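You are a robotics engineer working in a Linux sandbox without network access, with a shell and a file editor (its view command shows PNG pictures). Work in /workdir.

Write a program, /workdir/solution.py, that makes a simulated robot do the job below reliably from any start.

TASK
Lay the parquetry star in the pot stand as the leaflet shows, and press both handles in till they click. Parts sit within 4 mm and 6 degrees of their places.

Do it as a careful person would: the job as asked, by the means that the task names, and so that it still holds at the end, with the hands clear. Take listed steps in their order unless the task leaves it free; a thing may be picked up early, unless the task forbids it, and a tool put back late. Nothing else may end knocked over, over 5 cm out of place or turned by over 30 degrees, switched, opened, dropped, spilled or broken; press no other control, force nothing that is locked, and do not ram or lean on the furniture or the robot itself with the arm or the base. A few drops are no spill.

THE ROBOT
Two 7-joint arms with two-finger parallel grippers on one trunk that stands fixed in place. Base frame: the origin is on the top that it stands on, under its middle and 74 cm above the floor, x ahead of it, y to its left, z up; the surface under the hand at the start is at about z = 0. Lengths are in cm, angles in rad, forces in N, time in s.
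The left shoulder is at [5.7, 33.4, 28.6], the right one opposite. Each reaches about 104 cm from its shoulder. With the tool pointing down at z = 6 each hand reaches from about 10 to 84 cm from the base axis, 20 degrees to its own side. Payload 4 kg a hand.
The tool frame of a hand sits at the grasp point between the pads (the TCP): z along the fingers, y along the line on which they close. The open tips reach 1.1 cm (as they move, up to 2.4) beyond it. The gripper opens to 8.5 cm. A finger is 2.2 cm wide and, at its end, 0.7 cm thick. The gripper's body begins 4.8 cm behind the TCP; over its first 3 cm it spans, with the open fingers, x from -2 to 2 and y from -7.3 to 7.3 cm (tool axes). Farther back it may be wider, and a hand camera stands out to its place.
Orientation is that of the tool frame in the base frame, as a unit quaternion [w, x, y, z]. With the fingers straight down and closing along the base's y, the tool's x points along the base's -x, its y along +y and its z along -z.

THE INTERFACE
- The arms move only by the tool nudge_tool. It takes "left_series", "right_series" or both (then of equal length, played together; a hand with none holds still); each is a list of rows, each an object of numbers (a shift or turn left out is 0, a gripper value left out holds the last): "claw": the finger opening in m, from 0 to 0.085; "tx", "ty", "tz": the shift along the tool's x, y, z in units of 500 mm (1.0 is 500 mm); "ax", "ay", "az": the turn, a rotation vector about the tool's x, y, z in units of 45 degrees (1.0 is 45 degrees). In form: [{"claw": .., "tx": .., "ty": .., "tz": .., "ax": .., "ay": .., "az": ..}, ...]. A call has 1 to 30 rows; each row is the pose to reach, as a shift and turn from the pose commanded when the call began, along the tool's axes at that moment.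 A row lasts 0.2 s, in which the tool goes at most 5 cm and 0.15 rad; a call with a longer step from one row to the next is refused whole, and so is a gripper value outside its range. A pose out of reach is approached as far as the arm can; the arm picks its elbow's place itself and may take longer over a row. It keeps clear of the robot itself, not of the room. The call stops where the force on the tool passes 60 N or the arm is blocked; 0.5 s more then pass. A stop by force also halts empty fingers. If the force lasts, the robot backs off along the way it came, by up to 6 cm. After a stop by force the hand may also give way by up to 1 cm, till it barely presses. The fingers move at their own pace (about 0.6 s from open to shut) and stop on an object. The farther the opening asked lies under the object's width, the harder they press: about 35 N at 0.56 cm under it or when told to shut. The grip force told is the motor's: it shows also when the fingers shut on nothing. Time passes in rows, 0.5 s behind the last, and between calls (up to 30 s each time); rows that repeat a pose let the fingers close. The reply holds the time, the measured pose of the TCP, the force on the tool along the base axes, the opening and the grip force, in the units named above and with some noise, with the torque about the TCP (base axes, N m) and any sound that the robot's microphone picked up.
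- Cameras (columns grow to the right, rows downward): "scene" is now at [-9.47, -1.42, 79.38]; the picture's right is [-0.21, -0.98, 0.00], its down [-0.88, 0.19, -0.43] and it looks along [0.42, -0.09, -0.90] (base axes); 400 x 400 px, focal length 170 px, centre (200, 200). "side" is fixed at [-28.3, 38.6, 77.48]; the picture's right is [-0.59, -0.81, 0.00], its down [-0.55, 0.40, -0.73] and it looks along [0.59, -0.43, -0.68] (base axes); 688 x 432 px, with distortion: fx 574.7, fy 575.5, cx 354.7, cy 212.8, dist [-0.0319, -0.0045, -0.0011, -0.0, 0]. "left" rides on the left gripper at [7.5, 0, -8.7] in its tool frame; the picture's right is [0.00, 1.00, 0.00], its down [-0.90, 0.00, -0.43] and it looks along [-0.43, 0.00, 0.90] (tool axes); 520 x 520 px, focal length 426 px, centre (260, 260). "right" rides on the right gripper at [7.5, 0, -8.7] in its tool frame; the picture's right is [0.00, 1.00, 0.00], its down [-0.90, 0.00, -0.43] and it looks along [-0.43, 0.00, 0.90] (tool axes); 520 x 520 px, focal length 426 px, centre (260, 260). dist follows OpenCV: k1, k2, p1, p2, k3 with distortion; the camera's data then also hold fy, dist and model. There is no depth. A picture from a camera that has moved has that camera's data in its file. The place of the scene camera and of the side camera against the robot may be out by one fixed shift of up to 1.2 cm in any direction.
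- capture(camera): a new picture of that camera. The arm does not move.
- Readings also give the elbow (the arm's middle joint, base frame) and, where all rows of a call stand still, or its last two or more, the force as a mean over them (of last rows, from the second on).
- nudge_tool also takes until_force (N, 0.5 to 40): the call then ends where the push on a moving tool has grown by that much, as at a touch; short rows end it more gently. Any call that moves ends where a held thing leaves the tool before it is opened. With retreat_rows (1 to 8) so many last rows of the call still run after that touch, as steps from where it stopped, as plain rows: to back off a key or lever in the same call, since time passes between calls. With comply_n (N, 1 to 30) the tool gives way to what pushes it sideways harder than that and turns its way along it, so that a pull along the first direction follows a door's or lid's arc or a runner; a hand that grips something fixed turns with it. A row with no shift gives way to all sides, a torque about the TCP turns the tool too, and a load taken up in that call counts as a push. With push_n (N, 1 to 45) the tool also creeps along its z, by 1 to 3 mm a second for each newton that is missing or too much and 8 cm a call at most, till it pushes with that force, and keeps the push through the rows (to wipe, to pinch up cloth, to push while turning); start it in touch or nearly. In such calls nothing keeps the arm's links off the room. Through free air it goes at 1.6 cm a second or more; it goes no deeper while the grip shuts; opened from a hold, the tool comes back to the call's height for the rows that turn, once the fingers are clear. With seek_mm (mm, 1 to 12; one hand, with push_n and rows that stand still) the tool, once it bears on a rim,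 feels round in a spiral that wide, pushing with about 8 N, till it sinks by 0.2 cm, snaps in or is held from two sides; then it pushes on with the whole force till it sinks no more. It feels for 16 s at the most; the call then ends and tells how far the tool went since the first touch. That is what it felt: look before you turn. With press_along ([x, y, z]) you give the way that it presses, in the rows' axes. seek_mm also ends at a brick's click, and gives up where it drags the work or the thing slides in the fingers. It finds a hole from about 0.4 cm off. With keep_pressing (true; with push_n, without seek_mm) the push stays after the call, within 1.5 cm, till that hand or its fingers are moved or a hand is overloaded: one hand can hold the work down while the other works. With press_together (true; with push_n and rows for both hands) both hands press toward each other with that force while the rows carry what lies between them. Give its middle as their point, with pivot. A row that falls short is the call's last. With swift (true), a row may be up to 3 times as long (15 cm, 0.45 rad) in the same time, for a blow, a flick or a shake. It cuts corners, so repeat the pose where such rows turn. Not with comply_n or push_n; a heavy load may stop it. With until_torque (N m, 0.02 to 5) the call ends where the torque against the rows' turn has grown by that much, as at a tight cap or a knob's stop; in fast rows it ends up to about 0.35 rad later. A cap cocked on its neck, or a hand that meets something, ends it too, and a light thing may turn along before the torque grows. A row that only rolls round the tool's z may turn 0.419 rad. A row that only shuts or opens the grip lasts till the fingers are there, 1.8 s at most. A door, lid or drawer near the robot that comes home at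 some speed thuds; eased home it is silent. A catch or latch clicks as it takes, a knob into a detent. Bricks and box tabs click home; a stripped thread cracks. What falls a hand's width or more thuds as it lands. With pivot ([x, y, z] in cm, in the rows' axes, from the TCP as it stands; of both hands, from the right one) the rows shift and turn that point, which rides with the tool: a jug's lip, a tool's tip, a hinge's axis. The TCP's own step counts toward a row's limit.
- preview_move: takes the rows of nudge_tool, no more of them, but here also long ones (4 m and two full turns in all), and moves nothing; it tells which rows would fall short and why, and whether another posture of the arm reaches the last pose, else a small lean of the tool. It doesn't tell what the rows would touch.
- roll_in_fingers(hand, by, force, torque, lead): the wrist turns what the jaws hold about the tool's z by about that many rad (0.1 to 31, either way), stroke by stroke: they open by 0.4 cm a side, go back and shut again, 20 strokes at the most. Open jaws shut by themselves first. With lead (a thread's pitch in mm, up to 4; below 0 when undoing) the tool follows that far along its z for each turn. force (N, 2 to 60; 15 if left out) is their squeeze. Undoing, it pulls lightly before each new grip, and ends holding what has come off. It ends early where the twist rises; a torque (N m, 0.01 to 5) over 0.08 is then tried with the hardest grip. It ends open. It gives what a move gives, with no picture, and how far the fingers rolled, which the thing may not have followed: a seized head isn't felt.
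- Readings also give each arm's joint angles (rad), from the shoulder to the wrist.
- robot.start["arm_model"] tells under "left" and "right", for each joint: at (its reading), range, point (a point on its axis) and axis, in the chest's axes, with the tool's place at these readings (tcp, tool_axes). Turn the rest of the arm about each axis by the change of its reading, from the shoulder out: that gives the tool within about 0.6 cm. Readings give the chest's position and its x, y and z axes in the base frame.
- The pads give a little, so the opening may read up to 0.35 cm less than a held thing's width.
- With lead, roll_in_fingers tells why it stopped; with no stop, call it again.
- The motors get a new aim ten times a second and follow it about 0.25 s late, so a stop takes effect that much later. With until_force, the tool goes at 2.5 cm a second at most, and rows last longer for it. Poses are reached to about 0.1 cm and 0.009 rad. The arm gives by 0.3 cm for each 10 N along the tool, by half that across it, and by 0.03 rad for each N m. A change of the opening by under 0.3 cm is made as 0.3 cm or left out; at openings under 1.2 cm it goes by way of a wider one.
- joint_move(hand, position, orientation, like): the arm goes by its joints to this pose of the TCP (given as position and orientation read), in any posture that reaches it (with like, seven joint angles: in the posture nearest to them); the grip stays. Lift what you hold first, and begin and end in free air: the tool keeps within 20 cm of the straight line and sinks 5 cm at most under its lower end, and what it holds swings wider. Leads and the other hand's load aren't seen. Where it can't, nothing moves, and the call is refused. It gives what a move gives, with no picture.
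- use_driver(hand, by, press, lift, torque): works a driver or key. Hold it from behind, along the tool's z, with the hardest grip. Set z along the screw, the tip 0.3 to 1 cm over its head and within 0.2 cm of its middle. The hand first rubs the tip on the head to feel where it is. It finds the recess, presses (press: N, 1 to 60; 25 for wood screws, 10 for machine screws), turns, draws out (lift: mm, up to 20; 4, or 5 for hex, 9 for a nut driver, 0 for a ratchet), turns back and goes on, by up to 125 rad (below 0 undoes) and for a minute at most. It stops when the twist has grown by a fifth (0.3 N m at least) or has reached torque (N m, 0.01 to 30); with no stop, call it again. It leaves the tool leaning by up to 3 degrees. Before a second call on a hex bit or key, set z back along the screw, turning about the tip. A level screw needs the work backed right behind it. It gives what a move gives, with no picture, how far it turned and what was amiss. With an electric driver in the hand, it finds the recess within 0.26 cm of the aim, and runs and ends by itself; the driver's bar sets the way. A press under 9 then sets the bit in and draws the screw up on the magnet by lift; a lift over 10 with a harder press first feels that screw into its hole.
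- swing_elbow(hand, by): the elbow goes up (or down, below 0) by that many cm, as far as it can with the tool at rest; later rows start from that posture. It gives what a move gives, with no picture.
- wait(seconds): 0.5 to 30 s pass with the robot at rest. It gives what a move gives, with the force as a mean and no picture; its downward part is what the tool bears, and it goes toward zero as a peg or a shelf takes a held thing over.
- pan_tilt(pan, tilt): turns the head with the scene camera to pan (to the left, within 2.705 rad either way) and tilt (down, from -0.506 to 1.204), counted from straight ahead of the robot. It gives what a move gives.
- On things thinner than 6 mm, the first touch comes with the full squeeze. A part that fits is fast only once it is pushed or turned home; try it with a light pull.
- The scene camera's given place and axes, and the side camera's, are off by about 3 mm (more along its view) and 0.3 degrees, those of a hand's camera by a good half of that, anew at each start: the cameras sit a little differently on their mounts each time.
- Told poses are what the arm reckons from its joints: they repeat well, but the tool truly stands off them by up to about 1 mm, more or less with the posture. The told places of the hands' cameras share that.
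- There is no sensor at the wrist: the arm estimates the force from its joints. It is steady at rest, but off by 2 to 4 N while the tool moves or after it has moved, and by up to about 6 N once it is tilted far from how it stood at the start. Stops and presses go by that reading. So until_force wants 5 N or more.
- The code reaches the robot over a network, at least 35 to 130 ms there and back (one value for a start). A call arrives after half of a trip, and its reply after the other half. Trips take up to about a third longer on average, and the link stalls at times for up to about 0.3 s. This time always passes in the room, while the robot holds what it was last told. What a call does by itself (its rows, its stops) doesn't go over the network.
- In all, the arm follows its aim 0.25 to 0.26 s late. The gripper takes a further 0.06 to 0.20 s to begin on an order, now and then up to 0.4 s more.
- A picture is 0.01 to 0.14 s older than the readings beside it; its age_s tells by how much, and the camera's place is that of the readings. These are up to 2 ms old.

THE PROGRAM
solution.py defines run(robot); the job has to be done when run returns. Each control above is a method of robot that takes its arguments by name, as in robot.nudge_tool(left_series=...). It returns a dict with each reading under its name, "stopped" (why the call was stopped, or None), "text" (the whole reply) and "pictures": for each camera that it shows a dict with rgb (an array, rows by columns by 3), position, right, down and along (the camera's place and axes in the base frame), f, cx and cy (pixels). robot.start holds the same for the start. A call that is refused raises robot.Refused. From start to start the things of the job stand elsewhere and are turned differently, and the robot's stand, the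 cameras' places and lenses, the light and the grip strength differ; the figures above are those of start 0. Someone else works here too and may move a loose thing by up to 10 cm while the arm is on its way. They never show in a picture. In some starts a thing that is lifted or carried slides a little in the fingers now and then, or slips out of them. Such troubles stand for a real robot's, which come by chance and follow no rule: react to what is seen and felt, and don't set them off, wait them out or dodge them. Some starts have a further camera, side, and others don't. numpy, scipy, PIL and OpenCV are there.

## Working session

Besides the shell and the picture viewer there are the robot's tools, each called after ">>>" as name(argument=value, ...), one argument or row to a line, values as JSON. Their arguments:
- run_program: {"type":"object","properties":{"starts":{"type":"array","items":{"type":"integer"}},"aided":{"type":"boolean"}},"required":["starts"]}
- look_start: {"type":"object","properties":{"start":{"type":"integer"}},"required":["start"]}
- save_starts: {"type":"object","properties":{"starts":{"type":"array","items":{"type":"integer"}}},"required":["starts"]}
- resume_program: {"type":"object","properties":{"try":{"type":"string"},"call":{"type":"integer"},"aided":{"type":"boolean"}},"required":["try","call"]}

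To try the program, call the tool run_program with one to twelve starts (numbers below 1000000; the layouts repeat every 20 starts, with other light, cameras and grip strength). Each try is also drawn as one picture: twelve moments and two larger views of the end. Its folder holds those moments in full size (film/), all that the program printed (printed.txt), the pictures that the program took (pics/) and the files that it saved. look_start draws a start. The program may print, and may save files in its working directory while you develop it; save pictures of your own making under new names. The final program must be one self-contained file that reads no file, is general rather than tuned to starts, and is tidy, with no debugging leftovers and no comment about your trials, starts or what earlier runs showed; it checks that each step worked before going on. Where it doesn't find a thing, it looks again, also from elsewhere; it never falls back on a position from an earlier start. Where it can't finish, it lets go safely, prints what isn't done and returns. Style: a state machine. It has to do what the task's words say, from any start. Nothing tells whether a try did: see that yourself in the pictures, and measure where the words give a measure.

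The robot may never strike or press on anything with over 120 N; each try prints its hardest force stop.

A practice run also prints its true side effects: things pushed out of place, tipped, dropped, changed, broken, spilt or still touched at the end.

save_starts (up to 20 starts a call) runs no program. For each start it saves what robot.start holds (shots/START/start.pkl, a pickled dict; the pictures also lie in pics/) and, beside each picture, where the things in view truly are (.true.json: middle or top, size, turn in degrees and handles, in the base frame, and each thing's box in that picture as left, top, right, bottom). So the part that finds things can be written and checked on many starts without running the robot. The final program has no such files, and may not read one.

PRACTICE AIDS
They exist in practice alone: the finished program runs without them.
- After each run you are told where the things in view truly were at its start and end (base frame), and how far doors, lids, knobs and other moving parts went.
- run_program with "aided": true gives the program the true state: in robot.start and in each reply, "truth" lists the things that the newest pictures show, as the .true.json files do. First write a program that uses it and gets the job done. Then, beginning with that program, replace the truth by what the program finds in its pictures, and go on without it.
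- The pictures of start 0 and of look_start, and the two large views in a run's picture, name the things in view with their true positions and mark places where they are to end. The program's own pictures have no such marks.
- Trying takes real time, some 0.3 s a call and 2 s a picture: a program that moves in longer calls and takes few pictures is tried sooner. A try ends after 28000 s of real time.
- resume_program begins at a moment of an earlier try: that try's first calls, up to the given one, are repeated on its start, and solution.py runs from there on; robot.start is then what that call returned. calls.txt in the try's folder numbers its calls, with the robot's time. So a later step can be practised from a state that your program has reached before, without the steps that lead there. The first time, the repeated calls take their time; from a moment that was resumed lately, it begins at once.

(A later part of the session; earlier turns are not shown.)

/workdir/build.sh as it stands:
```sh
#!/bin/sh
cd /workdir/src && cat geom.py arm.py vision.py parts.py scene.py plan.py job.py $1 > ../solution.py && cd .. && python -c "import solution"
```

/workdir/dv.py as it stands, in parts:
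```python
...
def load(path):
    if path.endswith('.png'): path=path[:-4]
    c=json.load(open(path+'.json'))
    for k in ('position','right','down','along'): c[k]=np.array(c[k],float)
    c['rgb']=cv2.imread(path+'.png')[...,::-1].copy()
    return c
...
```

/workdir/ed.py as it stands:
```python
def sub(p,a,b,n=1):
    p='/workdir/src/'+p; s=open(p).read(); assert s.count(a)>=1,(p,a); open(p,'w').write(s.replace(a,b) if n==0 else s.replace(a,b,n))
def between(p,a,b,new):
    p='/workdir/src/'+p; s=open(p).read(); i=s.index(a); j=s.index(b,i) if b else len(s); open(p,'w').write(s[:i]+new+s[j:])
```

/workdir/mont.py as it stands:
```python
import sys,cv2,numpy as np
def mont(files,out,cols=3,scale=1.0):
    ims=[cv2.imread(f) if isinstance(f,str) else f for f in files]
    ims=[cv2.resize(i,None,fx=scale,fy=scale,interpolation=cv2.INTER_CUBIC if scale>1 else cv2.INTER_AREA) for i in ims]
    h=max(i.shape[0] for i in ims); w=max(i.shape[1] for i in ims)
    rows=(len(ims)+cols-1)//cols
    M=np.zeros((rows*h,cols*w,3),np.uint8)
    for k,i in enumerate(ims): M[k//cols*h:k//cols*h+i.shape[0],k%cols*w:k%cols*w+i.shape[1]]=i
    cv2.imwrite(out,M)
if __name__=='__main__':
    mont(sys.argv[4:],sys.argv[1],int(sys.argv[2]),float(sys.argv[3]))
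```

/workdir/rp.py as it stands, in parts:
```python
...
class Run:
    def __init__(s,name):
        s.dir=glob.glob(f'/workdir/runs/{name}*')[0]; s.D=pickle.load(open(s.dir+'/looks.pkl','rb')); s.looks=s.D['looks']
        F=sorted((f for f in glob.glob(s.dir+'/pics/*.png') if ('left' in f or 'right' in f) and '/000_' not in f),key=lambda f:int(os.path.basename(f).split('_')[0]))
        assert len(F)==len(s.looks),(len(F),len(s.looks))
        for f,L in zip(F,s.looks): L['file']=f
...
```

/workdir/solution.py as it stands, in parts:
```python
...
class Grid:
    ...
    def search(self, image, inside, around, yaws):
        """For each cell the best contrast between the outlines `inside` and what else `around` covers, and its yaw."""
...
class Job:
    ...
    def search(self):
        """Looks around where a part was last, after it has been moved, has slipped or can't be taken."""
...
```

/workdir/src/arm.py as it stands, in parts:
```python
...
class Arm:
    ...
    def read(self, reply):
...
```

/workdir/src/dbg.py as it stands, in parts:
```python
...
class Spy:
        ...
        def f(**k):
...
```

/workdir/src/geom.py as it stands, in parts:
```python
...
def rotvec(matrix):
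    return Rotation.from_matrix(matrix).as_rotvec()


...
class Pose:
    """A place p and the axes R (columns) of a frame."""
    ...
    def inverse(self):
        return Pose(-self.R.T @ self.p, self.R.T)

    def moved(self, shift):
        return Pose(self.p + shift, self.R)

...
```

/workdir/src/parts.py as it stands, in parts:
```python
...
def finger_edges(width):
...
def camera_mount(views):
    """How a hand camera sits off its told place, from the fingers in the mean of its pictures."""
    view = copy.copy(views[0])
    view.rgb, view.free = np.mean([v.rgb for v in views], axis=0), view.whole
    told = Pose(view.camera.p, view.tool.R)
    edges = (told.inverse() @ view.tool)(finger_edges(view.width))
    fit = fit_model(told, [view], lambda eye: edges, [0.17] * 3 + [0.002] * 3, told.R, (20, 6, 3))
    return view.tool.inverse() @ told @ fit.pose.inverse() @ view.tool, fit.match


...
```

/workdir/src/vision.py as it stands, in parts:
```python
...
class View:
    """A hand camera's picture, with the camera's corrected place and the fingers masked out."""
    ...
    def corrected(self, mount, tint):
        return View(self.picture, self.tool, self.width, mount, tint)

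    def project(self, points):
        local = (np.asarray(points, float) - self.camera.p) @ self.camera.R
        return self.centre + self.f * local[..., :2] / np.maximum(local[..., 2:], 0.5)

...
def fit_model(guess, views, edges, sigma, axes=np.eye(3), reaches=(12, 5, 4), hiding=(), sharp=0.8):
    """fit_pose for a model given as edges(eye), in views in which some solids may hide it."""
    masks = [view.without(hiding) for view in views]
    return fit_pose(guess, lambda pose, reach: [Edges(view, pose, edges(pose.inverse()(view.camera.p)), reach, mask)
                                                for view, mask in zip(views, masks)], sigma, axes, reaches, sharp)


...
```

```bash
cd /workdir && cat f.sh; sed -n 46,53p runs/045_start726/calls.txt | cut -c1-330; sed -n 719,725p runs/045_start726/calls.txt | cut -c1-330; python - <<'E'
from rp import *
import re
for d in sorted(glob.glob('runs/04[345]*/looks.pkl')):
    D=pickle.load(open(d,'rb'))
    s=d.split('/')[1]
    log=open(d.replace('looks.pkl','log.txt')).read()
    print(s,*[f"{k[0]} {np.round(m[0],2)} {np.round(np.degrees(rotvec(m[1])),2)}" for k,(m,t) in D['cams'].items()], log.count('pick>search'))
E
```

```text
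#!/bin/sh
awk -v f=$2 '/^ *[0-9]+ +[0-9]+s/{n=$1} n>=f' runs/$1/log.txt | sed -E 's/ cpu .*//; s/hand would fall short: row [0-9, ]*//; s/\(1 is at the shoulder\)//; s/; the commanded pose.*//; s/stopped=stopped in //; s/the force on the tool changed by as much as was asked/touch/; s/ hold \[.*//' | cut -c1-${4:-150} | head -$3
46 98.7 s capture
47 102.6 s nudge_tool
48 102.8 s preview_move
49 104.4 s nudge_tool
50 105.4 s nudge_tool
51 106.6 s nudge_tool
52 107.8 s nudge_tool
53 109.0 s swing_elbow
719 1096.2 s nudge_tool
720 1096.3 s preview_move
721 1098.0 s nudge_tool
722 1099.2 s nudge_tool
723 1100.5 s nudge_tool
724 1101.7 s nudge_tool
725 1101.9 s preview_move
043_start606 l [-0.32  0.09  0.  ] [-0.   -0.02  0.02] r [-0.05 -0.12  0.19] [0.04 0.01 0.  ] 0
044_start700 l [-0.38  0.1   0.09] [-0.02 -0.01  0.  ] r [ 0.06 -0.17 -0.18] [-0.06  0.02  0.06] 1
044_start701 l [-0.21 -0.09 -0.01] [-0.01 -0.01  0.03] r [ 0.08 -0.02 -0.12] [ 0.02 -0.01 -0.03] 0
044_start702 l [-0.22  0.26  0.17] [ 0.03  0.03 -0.04] r [-0.07 -0.06 -0.14] [ 0.01  0.01 -0.  ] 4
044_start703 l [-0.19  0.16  0.01] [ 0.   -0.01 -0.01] r [ 0.08 -0.09 -0.09] [0.   0.01 0.03] 1
044_start704 l [-0.27  0.2   0.26] [-0.01  0.03 -0.01] r [ 0.01  0.05 -0.05] [-0.06  0.05  0.05] 0
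044_start705 l [-0.14  0.1  -0.02] [-0.04 -0.    0.01] r [ 0.03  0.06 -0.55] [ 0.04 -0.01 -0.02] 1
044_start706 l [-0.23 -0.02  0.13] [ 0.   -0.   -0.01] r [-0.21 -0.18  0.26] [ 0.08 -0.   -0.04] 0
044_start707 l [-0.12 -0.04 -0.12] [-0.05  0.    0.06] r [-0.14  0.05  0.21] [ 0.05 -0.01 -0.04] 1
044_start708 l [-0.17  0.05  0.38] [-0.03  0.04 -0.  ] r [-0.    0.13  0.26] [-0.02  0.02  0.01] 1
044_start709 l [ 0.04 -0.14 -0.04] [-0.    0.01  0.02] r [-0.1  -0.05  0.42] [0.01 0.02 0.01] 1
044_start710 l [-0.19  0.09  0.33] [-0.01  0.02 -0.01] r [-0.11  0.01 -0.12] [-0.13  0.    0.12] 2
044_start726 l [-0.27  0.12 -0.04] [ 0.01 -0.02 -0.01] r [-0.14 -0.26  0.  ] [0.04 0.02 0.01] 3
045_start711 l [0.06 0.02 0.13] [ 0.05  0.02 -0.02] r [0.02 0.15 0.34] [-0.04  0.03  0.01] 0
045_start712 l [ 0.16  0.08 -0.16] [-0.05  0.02  0.03] r [-0.29  0.01  0.39] [-0.07  0.01  0.04] 2
045_start713 l [ 0.2   0.01 -0.02] [-0.01 -0.    0.01] r [-0.19  0.1  -0.21] [ 0.05 -0.01 -0.07] 1
045_start714 l [-0.02 -0.06 -0.01] [-0.03  0.02  0.02] r [-0.15  0.05  0.11] [ 0.07  0.   -0.08] 0
045_start715 l [-0.15 -0.03  0.01] [ 0.05  0.01 -0.03] r [-0.15 -0.07  0.3 ] [-0.08  0.02  0.08] 0
045_start716 l [-0.1  -0.12  0.28] [ 0.05  0.01 -0.03] r [-0.08 -0.14  0.09] [-0.1   0.01  0.11] 1
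045_start717 l [-0.09  0.22  0.27] [ 0.    0.04 -0.03] r [-0.08  0.23  0.01] [-0.01  0.01 -0.04] 1
045_start718 l [-0.09 -0.13  0.14] [ 0.04  0.02 -0.  ] r [ 0.03 -0.06 -0.13] [-0.03 -0.01  0.01] 1
045_start719 l [-0.   -0.25 -0.18] [ 0.1  -0.01 -0.05] r [-0.09  0.03 -0.24] [ 0.04 -0.01 -0.02] 0
045_start726 l [-0.27  0.12 -0.06] [-0.   -0.02 -0.01] r [-0.11 -0.26 -0.1 ] [0.04 0.02 0.02] 7
045_start729 l [-0.16  0.14  0.22] [-0.09  0.02  0.04] r [ 0.02 -0.14  0.15] [ 0.05  0.02 -0.02] 0
045_start746 l [ 0.1  -0.05  0.06] [ 0.02  0.02 -0.03] r [-0.01 -0.06 -0.16] [-0.03  0.02  0.02] 1
```

```bash
cd /workdir && cat src/vision.py
```

```text
# ---------------------------------------------------------------- pictures and edge fitting

def box_corners(x, y, z):
    return np.array([(a, b, c) for a in x for b in y for c in z], float)


def finger_solids(width):
    """Convex pieces, in the tool frame, that cover the fingers at this opening."""
    tip, half = finger_reach(width), width / 2
    solids = []
    for s in (-1, 1):
        pad = box_corners((-1.1, 1.1), (s * half, s * (half + 0.7)), (tip - 3.8, tip))
        back = box_corners((-0.9, 0.9), (s * half, s * (half + 1.35)), (tip - 4.0, tip - 0.6))
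        joint = box_corners((-1.8, 1.8), (s * (half - 0.2), s * (half + 3.0)), (tip - 5.7, tip - 3.9))
        knuckle = box_corners((-2.0, 2.0), (s * 0.5, s * 7.0), (-7.5,))
        solids += [pad, back, joint, np.vstack([joint[::2], knuckle])]
    return solids


class View:
    """A hand camera's picture, with the camera's corrected place and the fingers masked out."""

    def __init__(self, picture, tool, width, mount, tint):
        axes = np.stack([picture["right"], picture["down"], picture["along"]], axis=1)
        self.camera = tool @ mount @ tool.inverse() @ Pose(picture["position"], axes)
        self.picture, self.tool, self.width, self.tint = picture, tool, width, tint
        self.f = float(picture["f"])
        self.centre = np.array([picture["cx"], picture["cy"]], float) - 0.5
        self.rgb = cv2.GaussianBlur(np.asarray(picture["rgb"], np.float32), (0, 0), 0.6)
        self.whole = np.ones(self.rgb.shape[:2], np.uint8)
        self.free = self.without([tool(solid) for solid in finger_solids(width)], self.whole)

    def corrected(self, mount, tint):
        return View(self.picture, self.tool, self.width, mount, tint)

    def project(self, points):
        local = (np.asarray(points, float) - self.camera.p) @ self.camera.R
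        return self.centre + self.f * local[..., :2] / np.maximum(local[..., 2:], 0.5)

    def back(self, pixel, z):
        """The point at the height z that shows at this pixel."""
        sight = self.camera.R @ np.append((pixel - self.centre) / self.f, 1)
        return self.camera.p + sight * (z - self.camera.p[2]) / min(sight[2], -0.05)

    def shows(self, points):
        """The share of the points that lie in the usable part of the picture."""
        return float(self.sees(self.project(points)).mean())

    def without(self, solids, mask=None, margin=3):
        """The mask of usable pixels, less those that the convex solids cover."""
        mask = (self.free if mask is None else mask).copy()
        for solid in solids:
            hull = cv2.convexHull(np.clip(self.project(solid), -3000, 3000).round().astype(np.int32))
            cv2.fillConvexPoly(mask, hull, 0)
            cv2.polylines(mask, [hull], True, 0, max(1, 2 * margin))
        return mask

    def overlap(self, solids, patch, mask=None):
        """How well the convex solids cover the patch's pixels about them, and only those."""
        outlines = [self.project(solid) for solid in solids]
        low, high = (np.clip(end(np.vstack(outlines), axis=0) + rim, 0, patch.shape[::-1]).astype(int)
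                     for end, rim in ((np.min, -15), (np.max, 15)))
        if np.any(high <= low):
            return 0.0
        window = np.s_[low[1]:high[1], low[0]:high[0]]
        covered = np.zeros(patch[window].shape, np.uint8)
        for outline in outlines:
            cv2.fillConvexPoly(covered, cv2.convexHull(np.clip(outline - low, -3000, 3000).round().astype(np.int32)), 1)
        usable = (self.free if mask is None else mask)[window]
        return (usable & covered & patch[window]).sum() / max(1, (usable & (covered | patch[window])).sum())

    def sample(self, image, uv, mode=cv2.INTER_LINEAR):
        grid = np.asarray(uv, np.float32).reshape(-1, uv.shape[-2], 2)
        values = cv2.remap(image, grid[..., 0], grid[..., 1], mode)
        return values.reshape(uv.shape[:-1] + image.shape[2:])

    def sees(self, uv, mask=None):
        return self.sample(self.free if mask is None else mask, uv, cv2.INTER_NEAREST) > 0

    def tones(self, rgb):
        """Brightness, red over green and green over blue, as logarithms against the grey board."""
        log = np.log(rgb + 4) - self.tint
        return np.stack([log[..., 1], log[..., 0] - log[..., 1], log[..., 1] - log[..., 2]], axis=-1)


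class Edges:
    """The steps that a picture shows near a model's edges, which are cut into short pieces."""

    POINTS, PEAKS = 10, 5

    def __init__(self, view, pose, segments, reach, mask=None, image=None, piece=22.0):
        """With an `image`, only steps count at which it falls from a segment's left to its right."""
        self.view = view
        ends = pose(segments)
        pixels = view.project(ends)
        counts = np.clip(np.round(np.linalg.norm(pixels[:, 1] - pixels[:, 0], axis=1) / piece), 1, 20).astype(int)
        self.source = np.repeat(np.arange(len(ends)), counts)
        rank = np.concatenate([np.arange(n) for n in counts])
        t = (rank[:, None] + (np.arange(self.POINTS) + 0.5) / self.POINTS) / counts[self.source, None]
        a, b = ends[self.source, :1], ends[self.source, 1:]
        points = a + t[..., None] * (b - a)
        uv = view.project(points)
        along = unit(uv[:, -1] - uv[:, 0])
        normal = np.stack([-along[:, 1], along[:, 0]], axis=1)
        offsets = np.arange(-np.ceil(reach) - 2, np.ceil(reach) + 3)
        grid = uv[:, :, None] + offsets[:, None] * normal[:, None, None]
        seen = view.sees(grid, mask)
        values = view.sample(view.rgb if image is None else image[..., None], grid)
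        both = seen[:, :, 2:] & seen[:, :, :-2]
        number = both.sum(axis=1)
        share = both[..., None] / np.maximum(number, 1)[:, None, :, None]
        slope = ((values[:, :, 2:] - values[:, :, :-2]) / 2 * share).sum(axis=1)
        if image is None:
            size = np.linalg.norm(slope, axis=-1) / np.sqrt(3)
            contrast = size / ((values[:, :, 1:-1] * share).sum(axis=1).mean(axis=-1) + 20)
        else:
            size = contrast = np.maximum(0, -slope[..., 0])
        good = number >= 0.6 * self.POINTS
        left, mid, right = size[:, :-2], size[:, 1:-1], size[:, 2:]
        peak = (mid > left) & (mid >= right) & good[:, :-2] & good[:, 1:-1] & good[:, 2:]
        place = offsets[2:-2] + 0.5 * (left - right) / np.minimum(left - 2 * mid + right, -1e-9)
        weight = peak * contrast[:, 1:-1] ** 2 / (contrast[:, 1:-1] ** 2 + 0.025 ** 2)
        weight *= 0.7 + 0.3 * size[:, 1:-1] / ((size * good).max(axis=1, keepdims=True) + 1e-9)
        best = np.argsort(-weight, axis=1)[:, :self.PEAKS]
        keep = good[:, good.shape[1] // 2]
        self.place = np.take_along_axis(np.where(peak, place, 0), best, axis=1)[keep]
        self.weight = np.take_along_axis(weight, best, axis=1)[keep]
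        self.point, self.normal, self.source = points.mean(axis=1)[keep], normal[keep], self.source[keep]
        self.shown = float(keep.mean())

    def gains(self, origin, axes):
        """Pixels that each piece moves across itself for a shift along, and a turn about, the axes."""
        motions = [np.broadcast_to(a, self.point.shape) for a in axes.T]
        motions += [np.cross(a, self.point - origin) for a in axes.T]
        here = self.view.project(self.point)
        return np.stack([np.sum((self.view.project(self.point + 1e-3 * m) - here) * self.normal, axis=1) / 1e-3
                         for m in motions], axis=1)


class Fit:
    """A fitted pose, the share of its visible edges that were found, and the share and count of those visible."""

    def __init__(self, pose, match=0.0, shown=0.0, count=0):
        self.pose, self.match, self.shown, self.count = pose, match, shown, count

    def support(self):
        """How many more of the edges were found than chance would give."""
        return (self.match - 0.4) * self.count


def view_slips(found):
    """Pixels that each piece moves for the errors between views, which grow as the hand turns between them."""
    views = list(dict.fromkeys(edges.view for edges in found))
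    apart = max(np.linalg.norm(rotvec(view.tool.R @ views[0].tool.R.T)) for view in views)
    slip = (len(views) > 1) * (0.4 + 1.2 * min(1.0, apart))
    return slip * np.block([[edges.normal * (edges.view is view) for view in views] for edges in found])


def fit_pose(guess, find_edges, sigma, axes=np.eye(3), reaches=(12, 5, 4), sharp=0.8):
    """Moves a model until its edges lie on those in the pictures.

    find_edges(pose, reach) gives a list of Edges; sigma tells how far the guess may be out, as
    shifts along and turns about the axes (0 holds it); reaches are the search widths in pixels,
    and sharp is how well an edge is expected to fit.
    """
    sigma = np.asarray(sigma, float)
    random = np.random.default_rng(0)
    moved, pose = np.zeros(6), guess
    for reach in reaches:
        found = find_edges(pose, reach)
        if sum(len(e.point) for e in found) < 4:
            return Fit(guess)
        gain = np.hstack([np.vstack([e.gains(pose.p, axes) for e in found]) * sigma, view_slips(found)])
        place, weight = np.vstack([e.place for e in found]), np.vstack([e.weight for e in found])
        size = gain.shape[1]
        state = np.pad(moved, (0, size - 6))
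        tries = random.normal(size=(48, size)) * np.minimum(1, 0.45 * reach / (np.abs(gain).max(axis=0) + 1e-9))
        tries[0] = 0
        for blur in np.geomspace(max(sharp, reach / 5), max(sharp, reach / 12), 8):
            miss = place - (tries @ gain.T)[..., None]
            likely = weight * np.exp(-0.5 * (miss / blur) ** 2)
            share = likely / (likely.sum(axis=2, keepdims=True) + 0.12) / blur ** 2
            curvature = (share.sum(axis=2)[:, None] * gain.T) @ gain + np.eye(size)
            pull = (share * miss).sum(axis=2) @ gain - (state + tries)
            tries += np.linalg.solve(curvature, pull[..., None])[..., 0]
        miss = place - (tries @ gain.T)[..., None]
        likely = (weight * np.exp(-0.5 * (miss / blur) ** 2)).max(axis=2)
        best = np.argmax(np.log(likely + 0.12).sum(axis=1) - 0.5 * np.sum((state + tries) ** 2, axis=1))
        moved += tries[best, :6]
        step = tries[best, :6] * sigma
        pose = Pose(pose.p + axes @ step[:3], turn(axes @ step[3:]) @ pose.R)
    match = (weight * (np.abs(miss[best]) < 2 * sharp)).max(axis=1).mean()
    return Fit(pose, float(match), float(np.mean([e.shown for e in found])), len(place))


def ring(points, z=None):
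    """The sides of a closed outline as segments."""
    points = np.asarray(points, float)
    if z is not None:
        points = np.column_stack([points, np.full(len(points), z)])
    return np.stack([points, np.roll(points, -1, axis=0)], axis=1)


def trimmed(segments, cut):
    way = unit(segments[:, 1] - segments[:, 0])
    return np.stack([segments[:, 0] + cut * way, segments[:, 1] - cut * way], axis=1)


def prism_edges(outline, bottom, bevel, eye):
    """The edges that show from `eye` on a prism whose top lies at z = 0, left of its outline."""
    sides = ring(outline, 0.0)
    edges = []
    for side, out in zip(sides, np.cross(unit(sides[:, 1] - sides[:, 0]), UP)):
        sight = eye - side.mean(axis=0)
        facing = sight @ out / max(sight[2], 1e-3)
        if facing > 0 and bottom is not None:
            edges.append(side + bottom * UP)
        if facing > 0.12 or bottom is None:
            edges.append(side - bevel / 2 * (out + UP))
        elif facing <= 0:
            edges.append(side - bevel * (UP if facing > -1 else out))
    return np.array(edges)


def fit_model(guess, views, edges, sigma, axes=np.eye(3), reaches=(12, 5, 4), hiding=(), sharp=0.8):
    """fit_pose for a model given as edges(eye), in views in which some solids may hide it."""
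    masks = [view.without(hiding) for view in views]
    return fit_pose(guess, lambda pose, reach: [Edges(view, pose, edges(pose.inverse()(view.camera.p)), reach, mask)
                                                for view, mask in zip(views, masks)], sigma, axes, reaches, sharp)


class Grid:
    """Square cells over a part of the table; rows run along x, columns along y."""

    def __init__(self, low, high, cell):
        self.low, self.cell = np.array(low[:2], float), cell
        self.xy = np.stack(np.meshgrid(np.arange(low[0], high[0], cell), np.arange(low[1], high[1], cell),
                                       indexing="ij"), axis=-1)
        self.shape = self.xy.shape[:2]

    def index(self, points):
        cells = np.round((np.asarray(points)[..., :2] - self.low) / self.cell).astype(int)
        return np.clip(cells[..., 0], 0, self.shape[0] - 1), np.clip(cells[..., 1], 0, self.shape[1] - 1)

    def cover(self, outline):
        """Which cells lie inside the outline."""
        corners = (np.asarray(outline)[:, 1::-1] - self.low[::-1]) / self.cell
        return cv2.fillPoly(np.zeros(self.shape, np.uint8), [np.round(corners * 16).astype(np.int32)], 1, shift=4) > 0

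    def from_above(self, view, z):
        """The view's colours on the level z, and which cells it sees."""
        uv = view.project(np.dstack([self.xy, np.full(self.shape, z)]))
        return view.sample(view.rgb, uv), view.sees(uv)

    def mosaic(self, views, z, measure):
        """The mean over the views of measure(tones); 0 where none sees."""
        total, count = np.zeros(self.shape), np.zeros(self.shape)
        for view in views:
            rgb, seen = self.from_above(view, z)
            total += seen * measure(view.tones(rgb))
            count += seen
        return (total / np.maximum(count, 1)).astype(np.float32)

    def search(self, image, inside, around, yaws):
        """For each cell the best contrast between the outlines `inside` and what else `around` covers, and its yaw."""
        half = self.cell * np.ceil(np.linalg.norm(around, axis=1).max() / self.cell)
        patch = Grid((-half, -half), (half + self.cell / 2,) * 2, self.cell)
        scores = []
        for yaw in yaws:
            R = rot_z(yaw)[:2, :2]
            core = np.any([patch.cover(outline @ R.T) for outline in inside], axis=0)
            rest = patch.cover(around @ R.T) & ~core
            kernel = (core / core.sum() - rest / rest.sum()).astype(np.float32)
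            scores.append(cv2.filter2D(image, -1, kernel, borderType=cv2.BORDER_CONSTANT))
        return np.max(scores, axis=0), np.asarray(yaws)[np.argmax(scores, axis=0)]

    def peaks(self, score, yaw, z, floor, apart):
        """Poses at the score's local maxima over `floor`, the best first."""
        top = (score >= ndimage.maximum_filter(score, 2 * int(apart / self.cell) + 1)) & (score > floor)
        cells = sorted(zip(*np.nonzero(top)), key=lambda cell: -score[cell])
        return [Pose([*self.xy[cell], z], rot_z(yaw[cell])) for cell in cells]
```

```bash
cd /workdir && python - <<'E'
from rp import *
for d in sorted(glob.glob('runs/04[45]*/looks.pkl')):
    D=pickle.load(open(d,'rb'))
    s=d.split('/')[1]
    out=[]
    for side in ('left','right'):
        w=np.array([L['width'] for L in D['looks'] if L['state'] in('align','lay','put_aside','insert') and L['side']==side])
        t=w[(w>2.5)&(w<3.9)]; h=w[w>6]
        out.append(f"{side[0]} tile {t.min():.2f}-{t.max():.2f}" + (f" handle {h.min():.2f}-{h.max():.2f}" if len(h) else '                 ') if len(t) else '-')
    print(s,*out)
E
ls runs/045_start726/pics | sed -n 1,30p | tr '\n' ' '
```

```text
044_start700 l tile 3.55-3.55 handle 7.00-7.00 r tile 3.55-3.60 handle 7.00-7.00
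044_start701 l tile 3.56-3.60 handle 6.64-7.00 r tile 3.56-3.56 handle 7.00-7.00
044_start702 l tile 3.55-3.59 handle 6.98-6.98 r tile 3.55-3.59 handle 6.98-6.98
044_start703 l tile 3.56-3.59 handle 6.99-6.99 r tile 3.56-3.59 handle 6.99-6.99
044_start704 l tile 3.56-3.56 handle 7.00-7.00 r tile 3.56-3.60 handle 7.00-7.00
044_start705 l tile 3.56-3.59 handle 6.99-6.99 r tile 3.56-3.56 handle 6.99-6.99
044_start706 l tile 3.57-3.57 handle 6.99-6.99 r tile 3.57-3.61 handle 6.99-6.99
044_start707 l tile 3.56-3.56 handle 7.00-7.00 r tile 3.56-3.61 handle 7.00-7.00
044_start708 l tile 3.57-3.57 handle 6.99-6.99 r tile 3.57-3.57 handle 6.99-6.99
044_start709 l tile 3.56-3.56 handle 7.00-7.00 r tile 3.56-3.61 handle 7.00-7.00
044_start710 l tile 3.56-3.56 handle 7.00-7.00 r tile 3.56-3.60 handle 7.00-7.00
044_start726 l tile 3.56-3.60                  -
045_start711 l tile 3.57-3.60 handle 7.00-7.00 r tile 3.57-3.57 handle 7.00-7.00
045_start712 l tile 3.56-3.61 handle 6.99-6.99 r tile 3.56-3.61 handle 6.99-6.99
045_start713 l tile 3.55-3.59                  r tile 3.55-3.59 handle 6.99-6.99
045_start714 l tile 3.55-3.55 handle 6.99-6.99 r tile 3.55-3.55 handle 6.99-6.99
045_start715 l tile 3.56-3.56 handle 7.00-7.00 r tile 3.56-3.60 handle 7.00-7.00
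045_start716 l tile 3.56-3.56 handle 6.99-6.99 r tile 3.56-3.59 handle 6.99-6.99
045_start717 l tile 3.56-3.60                  r tile 3.56-3.56 handle 7.00-7.00
045_start718 l tile 3.56-3.59                  r tile 3.56-3.56 handle 6.99-6.99
045_start719 l tile 3.56-3.56 handle 7.00-7.00 r tile 3.56-3.56 handle 7.00-7.00
045_start726 l tile 3.56-3.60 handle 7.00-7.00 r tile 3.56-3.56 handle 7.00-7.00
045_start729 l tile 3.55-3.60 handle 7.00-7.00 r tile 3.55-3.60 handle 7.00-7.00
045_start746 l tile 3.57-3.60 handle 7.00-7.00 r tile 3.57-3.57 handle 7.00-7.00
000_left.json 000_left.png 000_right.json 000_right.png 000_scene.json 000_scene.png 000_side.json 000_side.png 013_left.json 013_left.png 017_left.json 017_left.png 020_left.json 020_left.png 024_left.json 024_left.png 032_right.json 032_right.png 037_right.json 037_right.png 042_right.json 042_right.png 046_right.json 046_right.png 051_right.json 051_right.png 056_right.json 056_right.png 068_right.json 068_right.png 
```

```bash
cd /workdir && cat lib.py | head -60; cat > y1.py <<'E'
from rp import *
import sys
def own(R,side):
    L=[l for l in R.looks if l['state']=='survey' and l['side']==side][:4]
    return [View(load(l['file']),Pose(*l['tool']),l['width'],Pose([0,0,0]),None) for l in L]
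if __name__=='__main__':
    ims=[]
    for name,side in (('045_start726','right'),('045_start726','left')):
        R=Run(name); V=own(R,side); m,match=camera_mount(V); print(side,m.p,np.degrees(rotvec(m.R)),match)
        v=V[0].corrected(m,np.zeros(3)); mean=np.mean([x.rgb for x in V],axis=0)
        im=np.clip(255*(mean/255)**0.5,0,255).astype(np.uint8)
        S=4
        big=cv2.resize(im,None,fx=S,fy=S,interpolation=cv2.INTER_CUBIC)
        for a,b in v.project(v.tool(finger_edges(v.width))):
            cv2.line(big,tuple(((a+.5)*S).astype(int)),tuple(((b+.5)*S).astype(int)),(0,255,0),1)
        ims.append(np.hstack([big[300*S:,:140*S],big[300*S:,380*S:]]))
    from PIL import Image
    Image.fromarray(np.vstack(ims)).save('v/a.png')
E
python y1.py
```

```text
import json,glob,pickle,os
for _f in ('geom','arm','vision','parts','scene','plan'):
    if os.path.exists(f'/workdir/src/{_f}.py'): exec(open(f'/workdir/src/{_f}.py').read())
from dv import load,truth
from mont import mont
NOM=Pose([7.53,0,-8.77],np.array([[0,1,0],[-.9026,0,-.4305],[-.4305,0,.9026]]).T)
def mkview(path,width=8.52,mount=Pose([0,0,0]),tint=np.array([4.6,4.6,4.47]),tool=None):
    c=load(path); cam=Pose(c['position'],np.stack([c['right'],c['down'],c['along']],1))
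    v=View(c,tool or cam@NOM.inverse(),width,mount,tint); v.raw=c['rgb']; return v
def startview(s,h):
    d=pickle.load(open(f'/workdir/shots/{s}/start.pkl','rb')); w,x,y,z=d[h+'_orientation']
    T=Pose(d[h+'_position'],Rotation.from_quat([x,y,z,w]).as_matrix())
    v=View(d['pictures'][h],T,d[h+'_width'],Pose([0,0,0]),np.array([4.6,4.6,4.47])); v.raw=d['pictures'][h]['rgb']; return v
def draw(v,items,scale=2,gamma=0.6,crop=None,mask=None):
    im=(255*(v.raw/255.)**gamma).astype(np.uint8)[...,::-1].copy()
    if mask is not None: im[mask==0,0]=150
    im=cv2.resize(im,None,fx=scale,fy=scale,interpolation=cv2.INTER_CUBIC)
    for segs,col in items:
        for a,b in ((v.project(segs)+.5)*scale-.5):
            cv2.line(im,tuple((np.clip(a,-9e3,9e3)*16).astype(int).tolist()),tuple((np.clip(b,-9e3,9e3)*16).astype(int).tolist()),col,1,cv2.LINE_AA,4)
    if crop is not None:
        P,r=crop; u=(v.project(P)*scale).astype(int); im=np.pad(im,((r*4,r*4),(r*4,r*4),(0,0))); u=np.clip(u+r*4,r,im.shape[0]-r)
        im=im[u[1]-r:u[1]+r,u[0]-r:u[0]+r]
    return im
import warnings,time; warnings.simplefilter('ignore')
np.set_printoptions(precision=2,suppress=True,linewidth=170)
def survey_views(R):
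    out=[]
    for h in('left','right'):
        F=sorted(glob.glob(R+f'/pics/*_{h}.png'))[1:]; V=[mkview(f) for f in F]
        m,q=camera_mount(V); t=board_tint(V); out+=[mkview(f,mount=m,tint=t) for f in F]
    return out
right [-0.11 -0.26 -0.1 ] [0.04 0.02 0.02] 0.8238854174935036
left [-0.27  0.12 -0.06] [-0.   -0.02 -0.01] 0.9561396026838719
```

View /workdir/v/a.png

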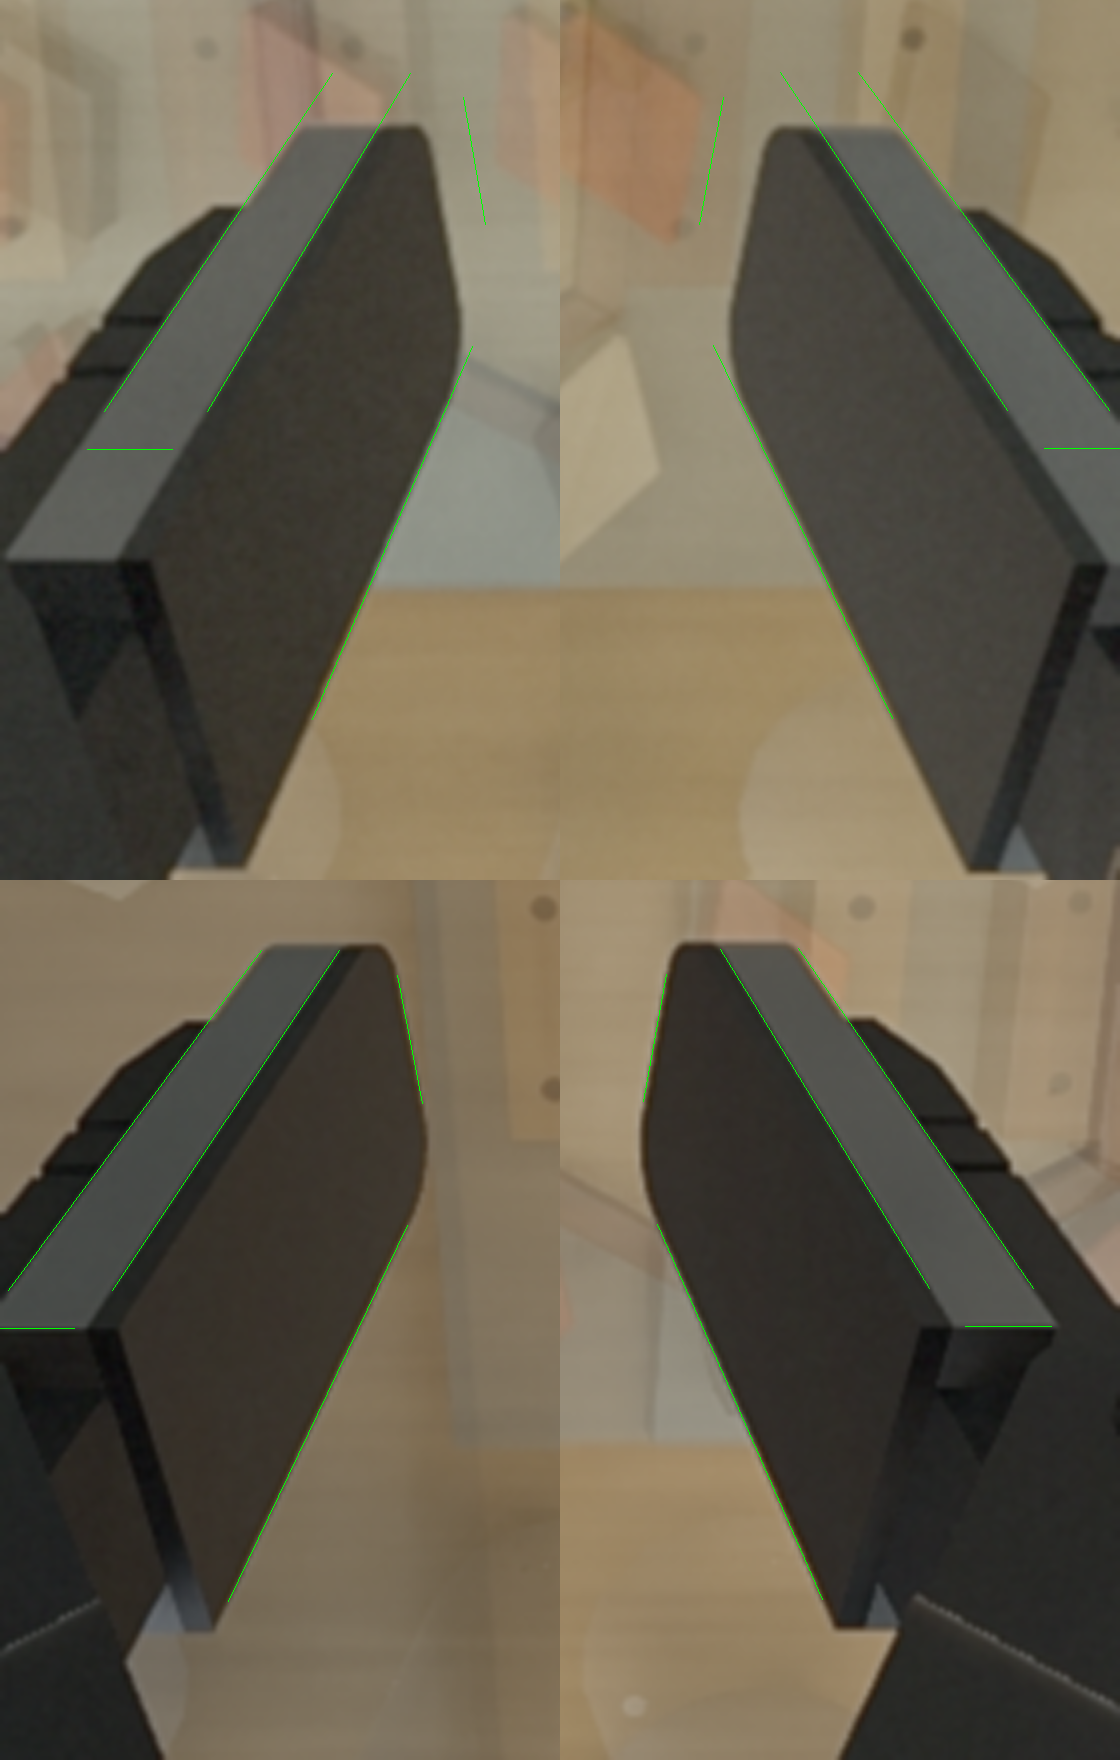

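```bash
cd /workdir && cat > y2.py <<'E'
from y1 import *
from multiprocessing import Pool
def multi(views):
    view = copy.copy(views[0])
    view.rgb, view.free = np.mean([v.rgb for v in views], axis=0), view.whole
    told = Pose(view.camera.p, view.tool.R)
    edges = (told.inverse() @ view.tool)(finger_edges(view.width))
    fits = [fit_model(told.moved(d * view.camera.R[:, 2]), [view], lambda eye: edges, [0.17] * 3 + [0.002] * 3, told.R, (20, 6, 3)) for d in (0, -0.35, 0.35, -0.7, 0.7, -1.05, 1.05)]
    fit = max(fits, key=lambda f: f.match)
    return view.tool.inverse() @ told @ fit.pose.inverse() @ view.tool, fit.match, [round(f.match,2) for f in fits]
def one(name):
    try: R=Run(name)
    except Exception as e: return []
    out=[]
    for side in ('left','right'):
        V=own(R,side)
        if len(V)<3: continue
        m,q=camera_mount(V); m2,q2,al=multi(V)
        out.append((name,side,m.p,q,m2.p,q2,al))
    return out
names=[d.split('/')[1] for d in sorted(glob.glob('runs/*/looks.pkl'))]
seen={}
for n in names:
    if os.path.exists(f'runs/{n}/log.txt') and 'retract' in open(f'runs/{n}/log.txt').readline(): seen[n.split('start')[1]]=n
with Pool(os.cpu_count()) as P: res=sum(P.map(one,list(seen.values())),[])
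print(len(res))
for r in res:
    if np.linalg.norm(r[2]-r[4])>0.08 or r[5]<0.9: print(r[0],r[1],r[2],round(r[3],2),r[4],round(r[5],2),r[6])
A=np.array([r[4] for r in res]); print(A.mean(0),A.std(0),A.min(0),A.max(0), min(r[5] for r in res))
E
OMP_NUM_THREADS=1 OPENBLAS_NUM_THREADS=1 python y2.py
```

```text
204
045_start726 right [-0.11 -0.26 -0.1 ] 0.82 [-0.11 -0.26  0.58] 0.99 [0.82, 0.99, 0.74, 0.99, 0.66, 0.99, 0.39]
[-0.04 -0.01  0.03] [0.15 0.11 0.2 ] [-0.43 -0.27 -0.55] [0.39 0.26 0.58] 0.9421371573680684
```

```bash
cd /workdir && python - <<'E'
from ed import *
sub('parts.py','''    fit = fit_model(told, [view], lambda eye: edges, [0.17] * 3 + [0.002] * 3, told.R, (20, 6, 3))
    return view.tool.inverse()''','''    fit = max((fit_model(told.moved(depth * view.camera.R[:, 2]), [view], lambda eye: edges, [0.17] * 3 + [0.002] * 3,
                         told.R, (20, 6, 3)) for depth in (0, -0.35, 0.35, -0.7, 0.7)), key=lambda fit: fit.match)
    return view.tool.inverse()''')
E
OMP_NUM_THREADS=1 python y1.py; ./build.sh && awk 'length>120' solution.py; wc -l solution.py; sed -n 120,270p src/parts.py; python - <<'E'
import ast,re,collections
src=open('/workdir/solution.py').read(); T=ast.parse(src)
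names=collections.Counter(re.findall(r'[A-Za-z_]\w*',src))
for n in ast.walk(T):
    if isinstance(n,(ast.FunctionDef,ast.ClassDef)) and names[n.name]<2: print('unused',n.name)
    if isinstance(n,ast.Name) and isinstance(n.ctx,ast.Store) and names[n.id]<2: print('unused',n.id)
    if isinstance(n,ast.Attribute) and isinstance(n.ctx,ast.Store) and names[n.attr]<2: print('unused',n.attr)
print([l for l in src.splitlines() if re.search(r'open\(|pickle|truth|print\(',l)])
E
```

```text
right [-0.11 -0.26  0.58] [ 0.1   0.04 -0.03] 0.9864867919642625
left [-0.27  0.12 -0.05] [-0.   -0.02 -0.01] 0.971819045557407
2139 solution.py


def find_stand(views, yaw=0.0):
    """The stand's fit, with its x axis the nearer of the two ways to `yaw`."""
    score, yaws = TABLE.search(TABLE.mosaic(views, STAND_TOP, warmth), [RIM_OUTSIDE, *TABS], polygon(13, 16),
                               yaw + rad(np.arange(-90, 90, 4)))
    fits = [fit_stand(guess, views, slack=0.5) for guess in TABLE.peaks(score, yaws, STAND_TOP, 0.2, 6)[:3]]
    return max((fit for fit in fits if fit.match > 0.55), key=lambda fit: fit.match, default=None)


def tile_edges(eye):
    if eye[2] < -TILE_THICKNESS / 2:
        return TILE_FLIP(tile_edges(TILE_FLIP(eye)))
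    if unit(eye)[2] > 0.3:
        return trimmed(prism_edges(TILE, -TILE_THICKNESS, 0.08, eye), 0.3)
    down = TILE_THICKNESS * UP
    faces = [(a, b, b - down, a - down) for a, b in ring(TILE, 0.0) if np.cross(b - a, UP) @ (eye - a) > 0]
    return trimmed(np.vstack([ring(face) for face in faces] + [ring(TILE, 0.0)] * int(eye[2] > 0)), 0.2)


def tile_top_edges(eye):
    return trimmed(prism_edges(TILE, None, 0.06, eye), 0.3)


def brassness(tones):
    return np.clip((tones[..., 2] - tones[..., 1] - 0.15) / 0.3, 0, 1)


def tile_tones(tones):
    """Where each of the tiles' colours shows."""
    bright, red, yellow = np.moveaxis(tones, -1, 0)
    warm, pink = red + yellow, red - yellow
    return {"red": (pink > 0.36) & (red > 0.42),
            "black": (pink < 0.17) & ((pink > 0.025) & (warm < 0.3) & (bright < 0.4) | (warm < 0.6) & (bright < -1.35)),
            "cream": (pink + warm / 2 < 0.145) & (warm > 0.12) & (abs(pink + 0.14) < 0.16) & (bright > -1.15)}


def colour_patches(view):
    """For each kind of part, the pixels of its colour."""
    patches = {kind: ndimage.binary_opening(ndimage.binary_closing(pixels), np.ones((5, 5)))
               for kind, pixels in tile_tones(view.tones(cv2.blur(view.rgb, (5, 5)))).items()}
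    brass = (brassness(view.tones(view.rgb)) > 0.5) & (view.rgb[..., 0] > 25)
    patches["handle"] = ndimage.binary_opening(brass, np.ones((3, 3)))
    return {kind: ndimage.binary_fill_holes(pixels & (view.free > 0)) for kind, pixels in patches.items()}


def tile_colour(pose, views):
    """The colour of most of the face of a tile at this pose, or None."""
    spots = pose([a * np.append(TILE[0], 0) + b * np.append(TILE[1], 0)
                  for a in np.linspace(-0.7, 0.7, 9) for b in np.linspace(-0.7, 0.7, 9) if abs(a) + abs(b) < 0.75])
    tones = []
    for view in views:
        uv = view.project(spots)
        tones += list(view.tones(view.sample(cv2.blur(view.rgb, (5, 5)), uv))[view.sees(uv)])
    if len(tones) < 10:
        return None
    shares = tile_tones(np.array(tones))
    colour = max(shares, key=lambda name: shares[name].mean())
    return colour if shares[colour].mean() > 0.6 else None


def stands_out(pose, views):
    """Whether a tile at this pose differs from what lies beside it along all the sides that are seen."""
    sides = trimmed(ring(TILE, 0.0), 0.6)
    along = sides[:, 1:] - sides[:, :1]
    spots, out = sides[:, :1] + np.linspace(0, 1, 9)[:, None] * along, np.cross(unit(along), UP)
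    contrast = np.full(4, -1.0)
    for view in views:
        inner, outer = (np.hstack([view.project(pose(spots + k * out)) for k in ks]) for ks in ((-.35, -.6), (.25, .5)))
        steps = (view.tones(view.sample(view.rgb, inner)) - view.tones(view.sample(view.rgb, outer))) * [0.3, 1, 1]
        for k, seen in enumerate(view.sees(inner) & view.sees(outer)):
            if seen.mean() > 0.4:
                contrast[k] = max(contrast[k], np.linalg.norm(np.median(steps[k][seen], axis=0)))
    return np.all(np.abs(contrast) > 0.045)


def tile_guesses(view, z=2.0):
    """Places where the view shows four edges in the shape of a tile."""
    middle = view.back(view.centre, z)
    half = 0.7 * np.linalg.norm(middle - view.camera.p)
    grid = Grid(middle - half, middle + half, 0.15)
    rgb, seen = grid.from_above(view, z)
    seen = cv2.erode(seen.astype(np.uint8), np.ones((3, 3)))[..., None]
    log = np.log(rgb + 20)
    dx, dy = (cv2.Sobel(log, -1, *order, scale=1 / 8) * seen for order in ((0, 1), (1, 0)))
    angles, lines = rad(np.arange(0, 180, 7.5)), []
    for angle in angles:
        c, s = np.cos(angle), np.sin(angle)
        ends = np.round(16 * (10 + 10 * np.array([[s, c], [-s, -c]]))).astype(int).tolist()
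        kernel = cv2.line(np.zeros((21, 21), np.uint8), *ends, 255, 1, cv2.LINE_AA, 4).astype(np.float32)
        slope = cv2.filter2D(c * dy - s * dx, -1, kernel / kernel.sum())
        size = np.mean(slope ** 2, axis=-1)
        lines.append(cv2.dilate(size / (size + 0.035 ** 2), np.ones((3, 3))))
    scores = []
    for k, angle in enumerate(angles):
        sides = []
        for turned in (-4, 4):
            way = heading(angle - rad(7.5 * turned))[:2] * np.linalg.norm(TILE[0] - TILE[1]) / 2
            for shift in (way, -way):
                sides.append(np.roll(lines[(k + turned) % len(lines)], np.round(shift / grid.cell).astype(int), (0, 1)))
        scores.append((np.mean(sides, axis=0) + np.min(sides, axis=0)) / 2)
    return grid.peaks(np.max(scores, axis=0), angles[np.argmax(scores, axis=0)], z, 0.3, 1.2)


def fit_tile(guess, views, resting=False):
    sigma = [0.3, 0.3, 0.06, 0, 0, 0.1] if resting else [0.3, 0.3, 0.4, 0.17, 0.17, 0.1]
    fit = fit_model(guess, views, tile_edges, sigma)
    if fit.pose.R[2, 2] < 0:
        fit.pose = fit.pose @ TILE_FLIP
    return fit


def silhouette(solids, eye):
    """The outline of convex solids as seen from `eye`, as segments with the solids on their left."""
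    axes = turn(swing(UP, unit(np.vstack(solids).mean(axis=0) - eye)))

    def flat(points):
        local = (points - eye) @ axes
        return (100 * local[..., :2] / local[..., 2:]).astype(np.float32)

    hulls = [solid[cv2.convexHull(flat(solid), returnPoints=False)[::-1, 0]] for solid in solids]
    edges = []
    for hull in hulls:
        others = [flat(other) for other in hulls if other is not hull]
        for a, b in ring(hull):
            cuts = np.linspace(a, b, 2 + int(np.linalg.norm(b - a) / 0.6))
            edges += [pair for pair in zip(cuts, cuts[1:]) if all(
                cv2.pointPolygonTest(other, flat(np.mean(pair, axis=0)).tolist(), True) < -0.3 for other in others)]
    return np.array(edges)


def fit_handle(guess, views, sigma=(0.4, 0.4, 0.4, 0.2, 0.2, 0.2), axes=np.eye(3), reaches=(12, 5, 4)):
    images = [brassness(view.tones(view.rgb)) for view in views]

    def find_edges(pose, reach):
        outlines = [silhouette(HANDLE, pose.inverse()(view.camera.p)) for view in views]
        return [Edges(view, pose, outline, reach, image=shown) for view, outline, image in zip(views, outlines, images)
                for shown in ((image, None) if reach > 4 else (None,))]

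    return fit_pose(guess, find_edges, sigma, axes, reaches)


def fit_loose_handle(guess, views, resting=False):
    if resting:
        return fit_handle(guess, views, (0.5, 0.5, 0.04, 0, 0, 0.15))
    return fit_handle(guess, views, (0.6, 0.6, 0.6, 0.2, 0.2, 0.2), reaches=(24, 12, 5, 4))
unused __matmul__
unused __call__
['        print("Not done: " + "; ".join(missing) if missing else "The star is laid and both handles have clicked.")']
```

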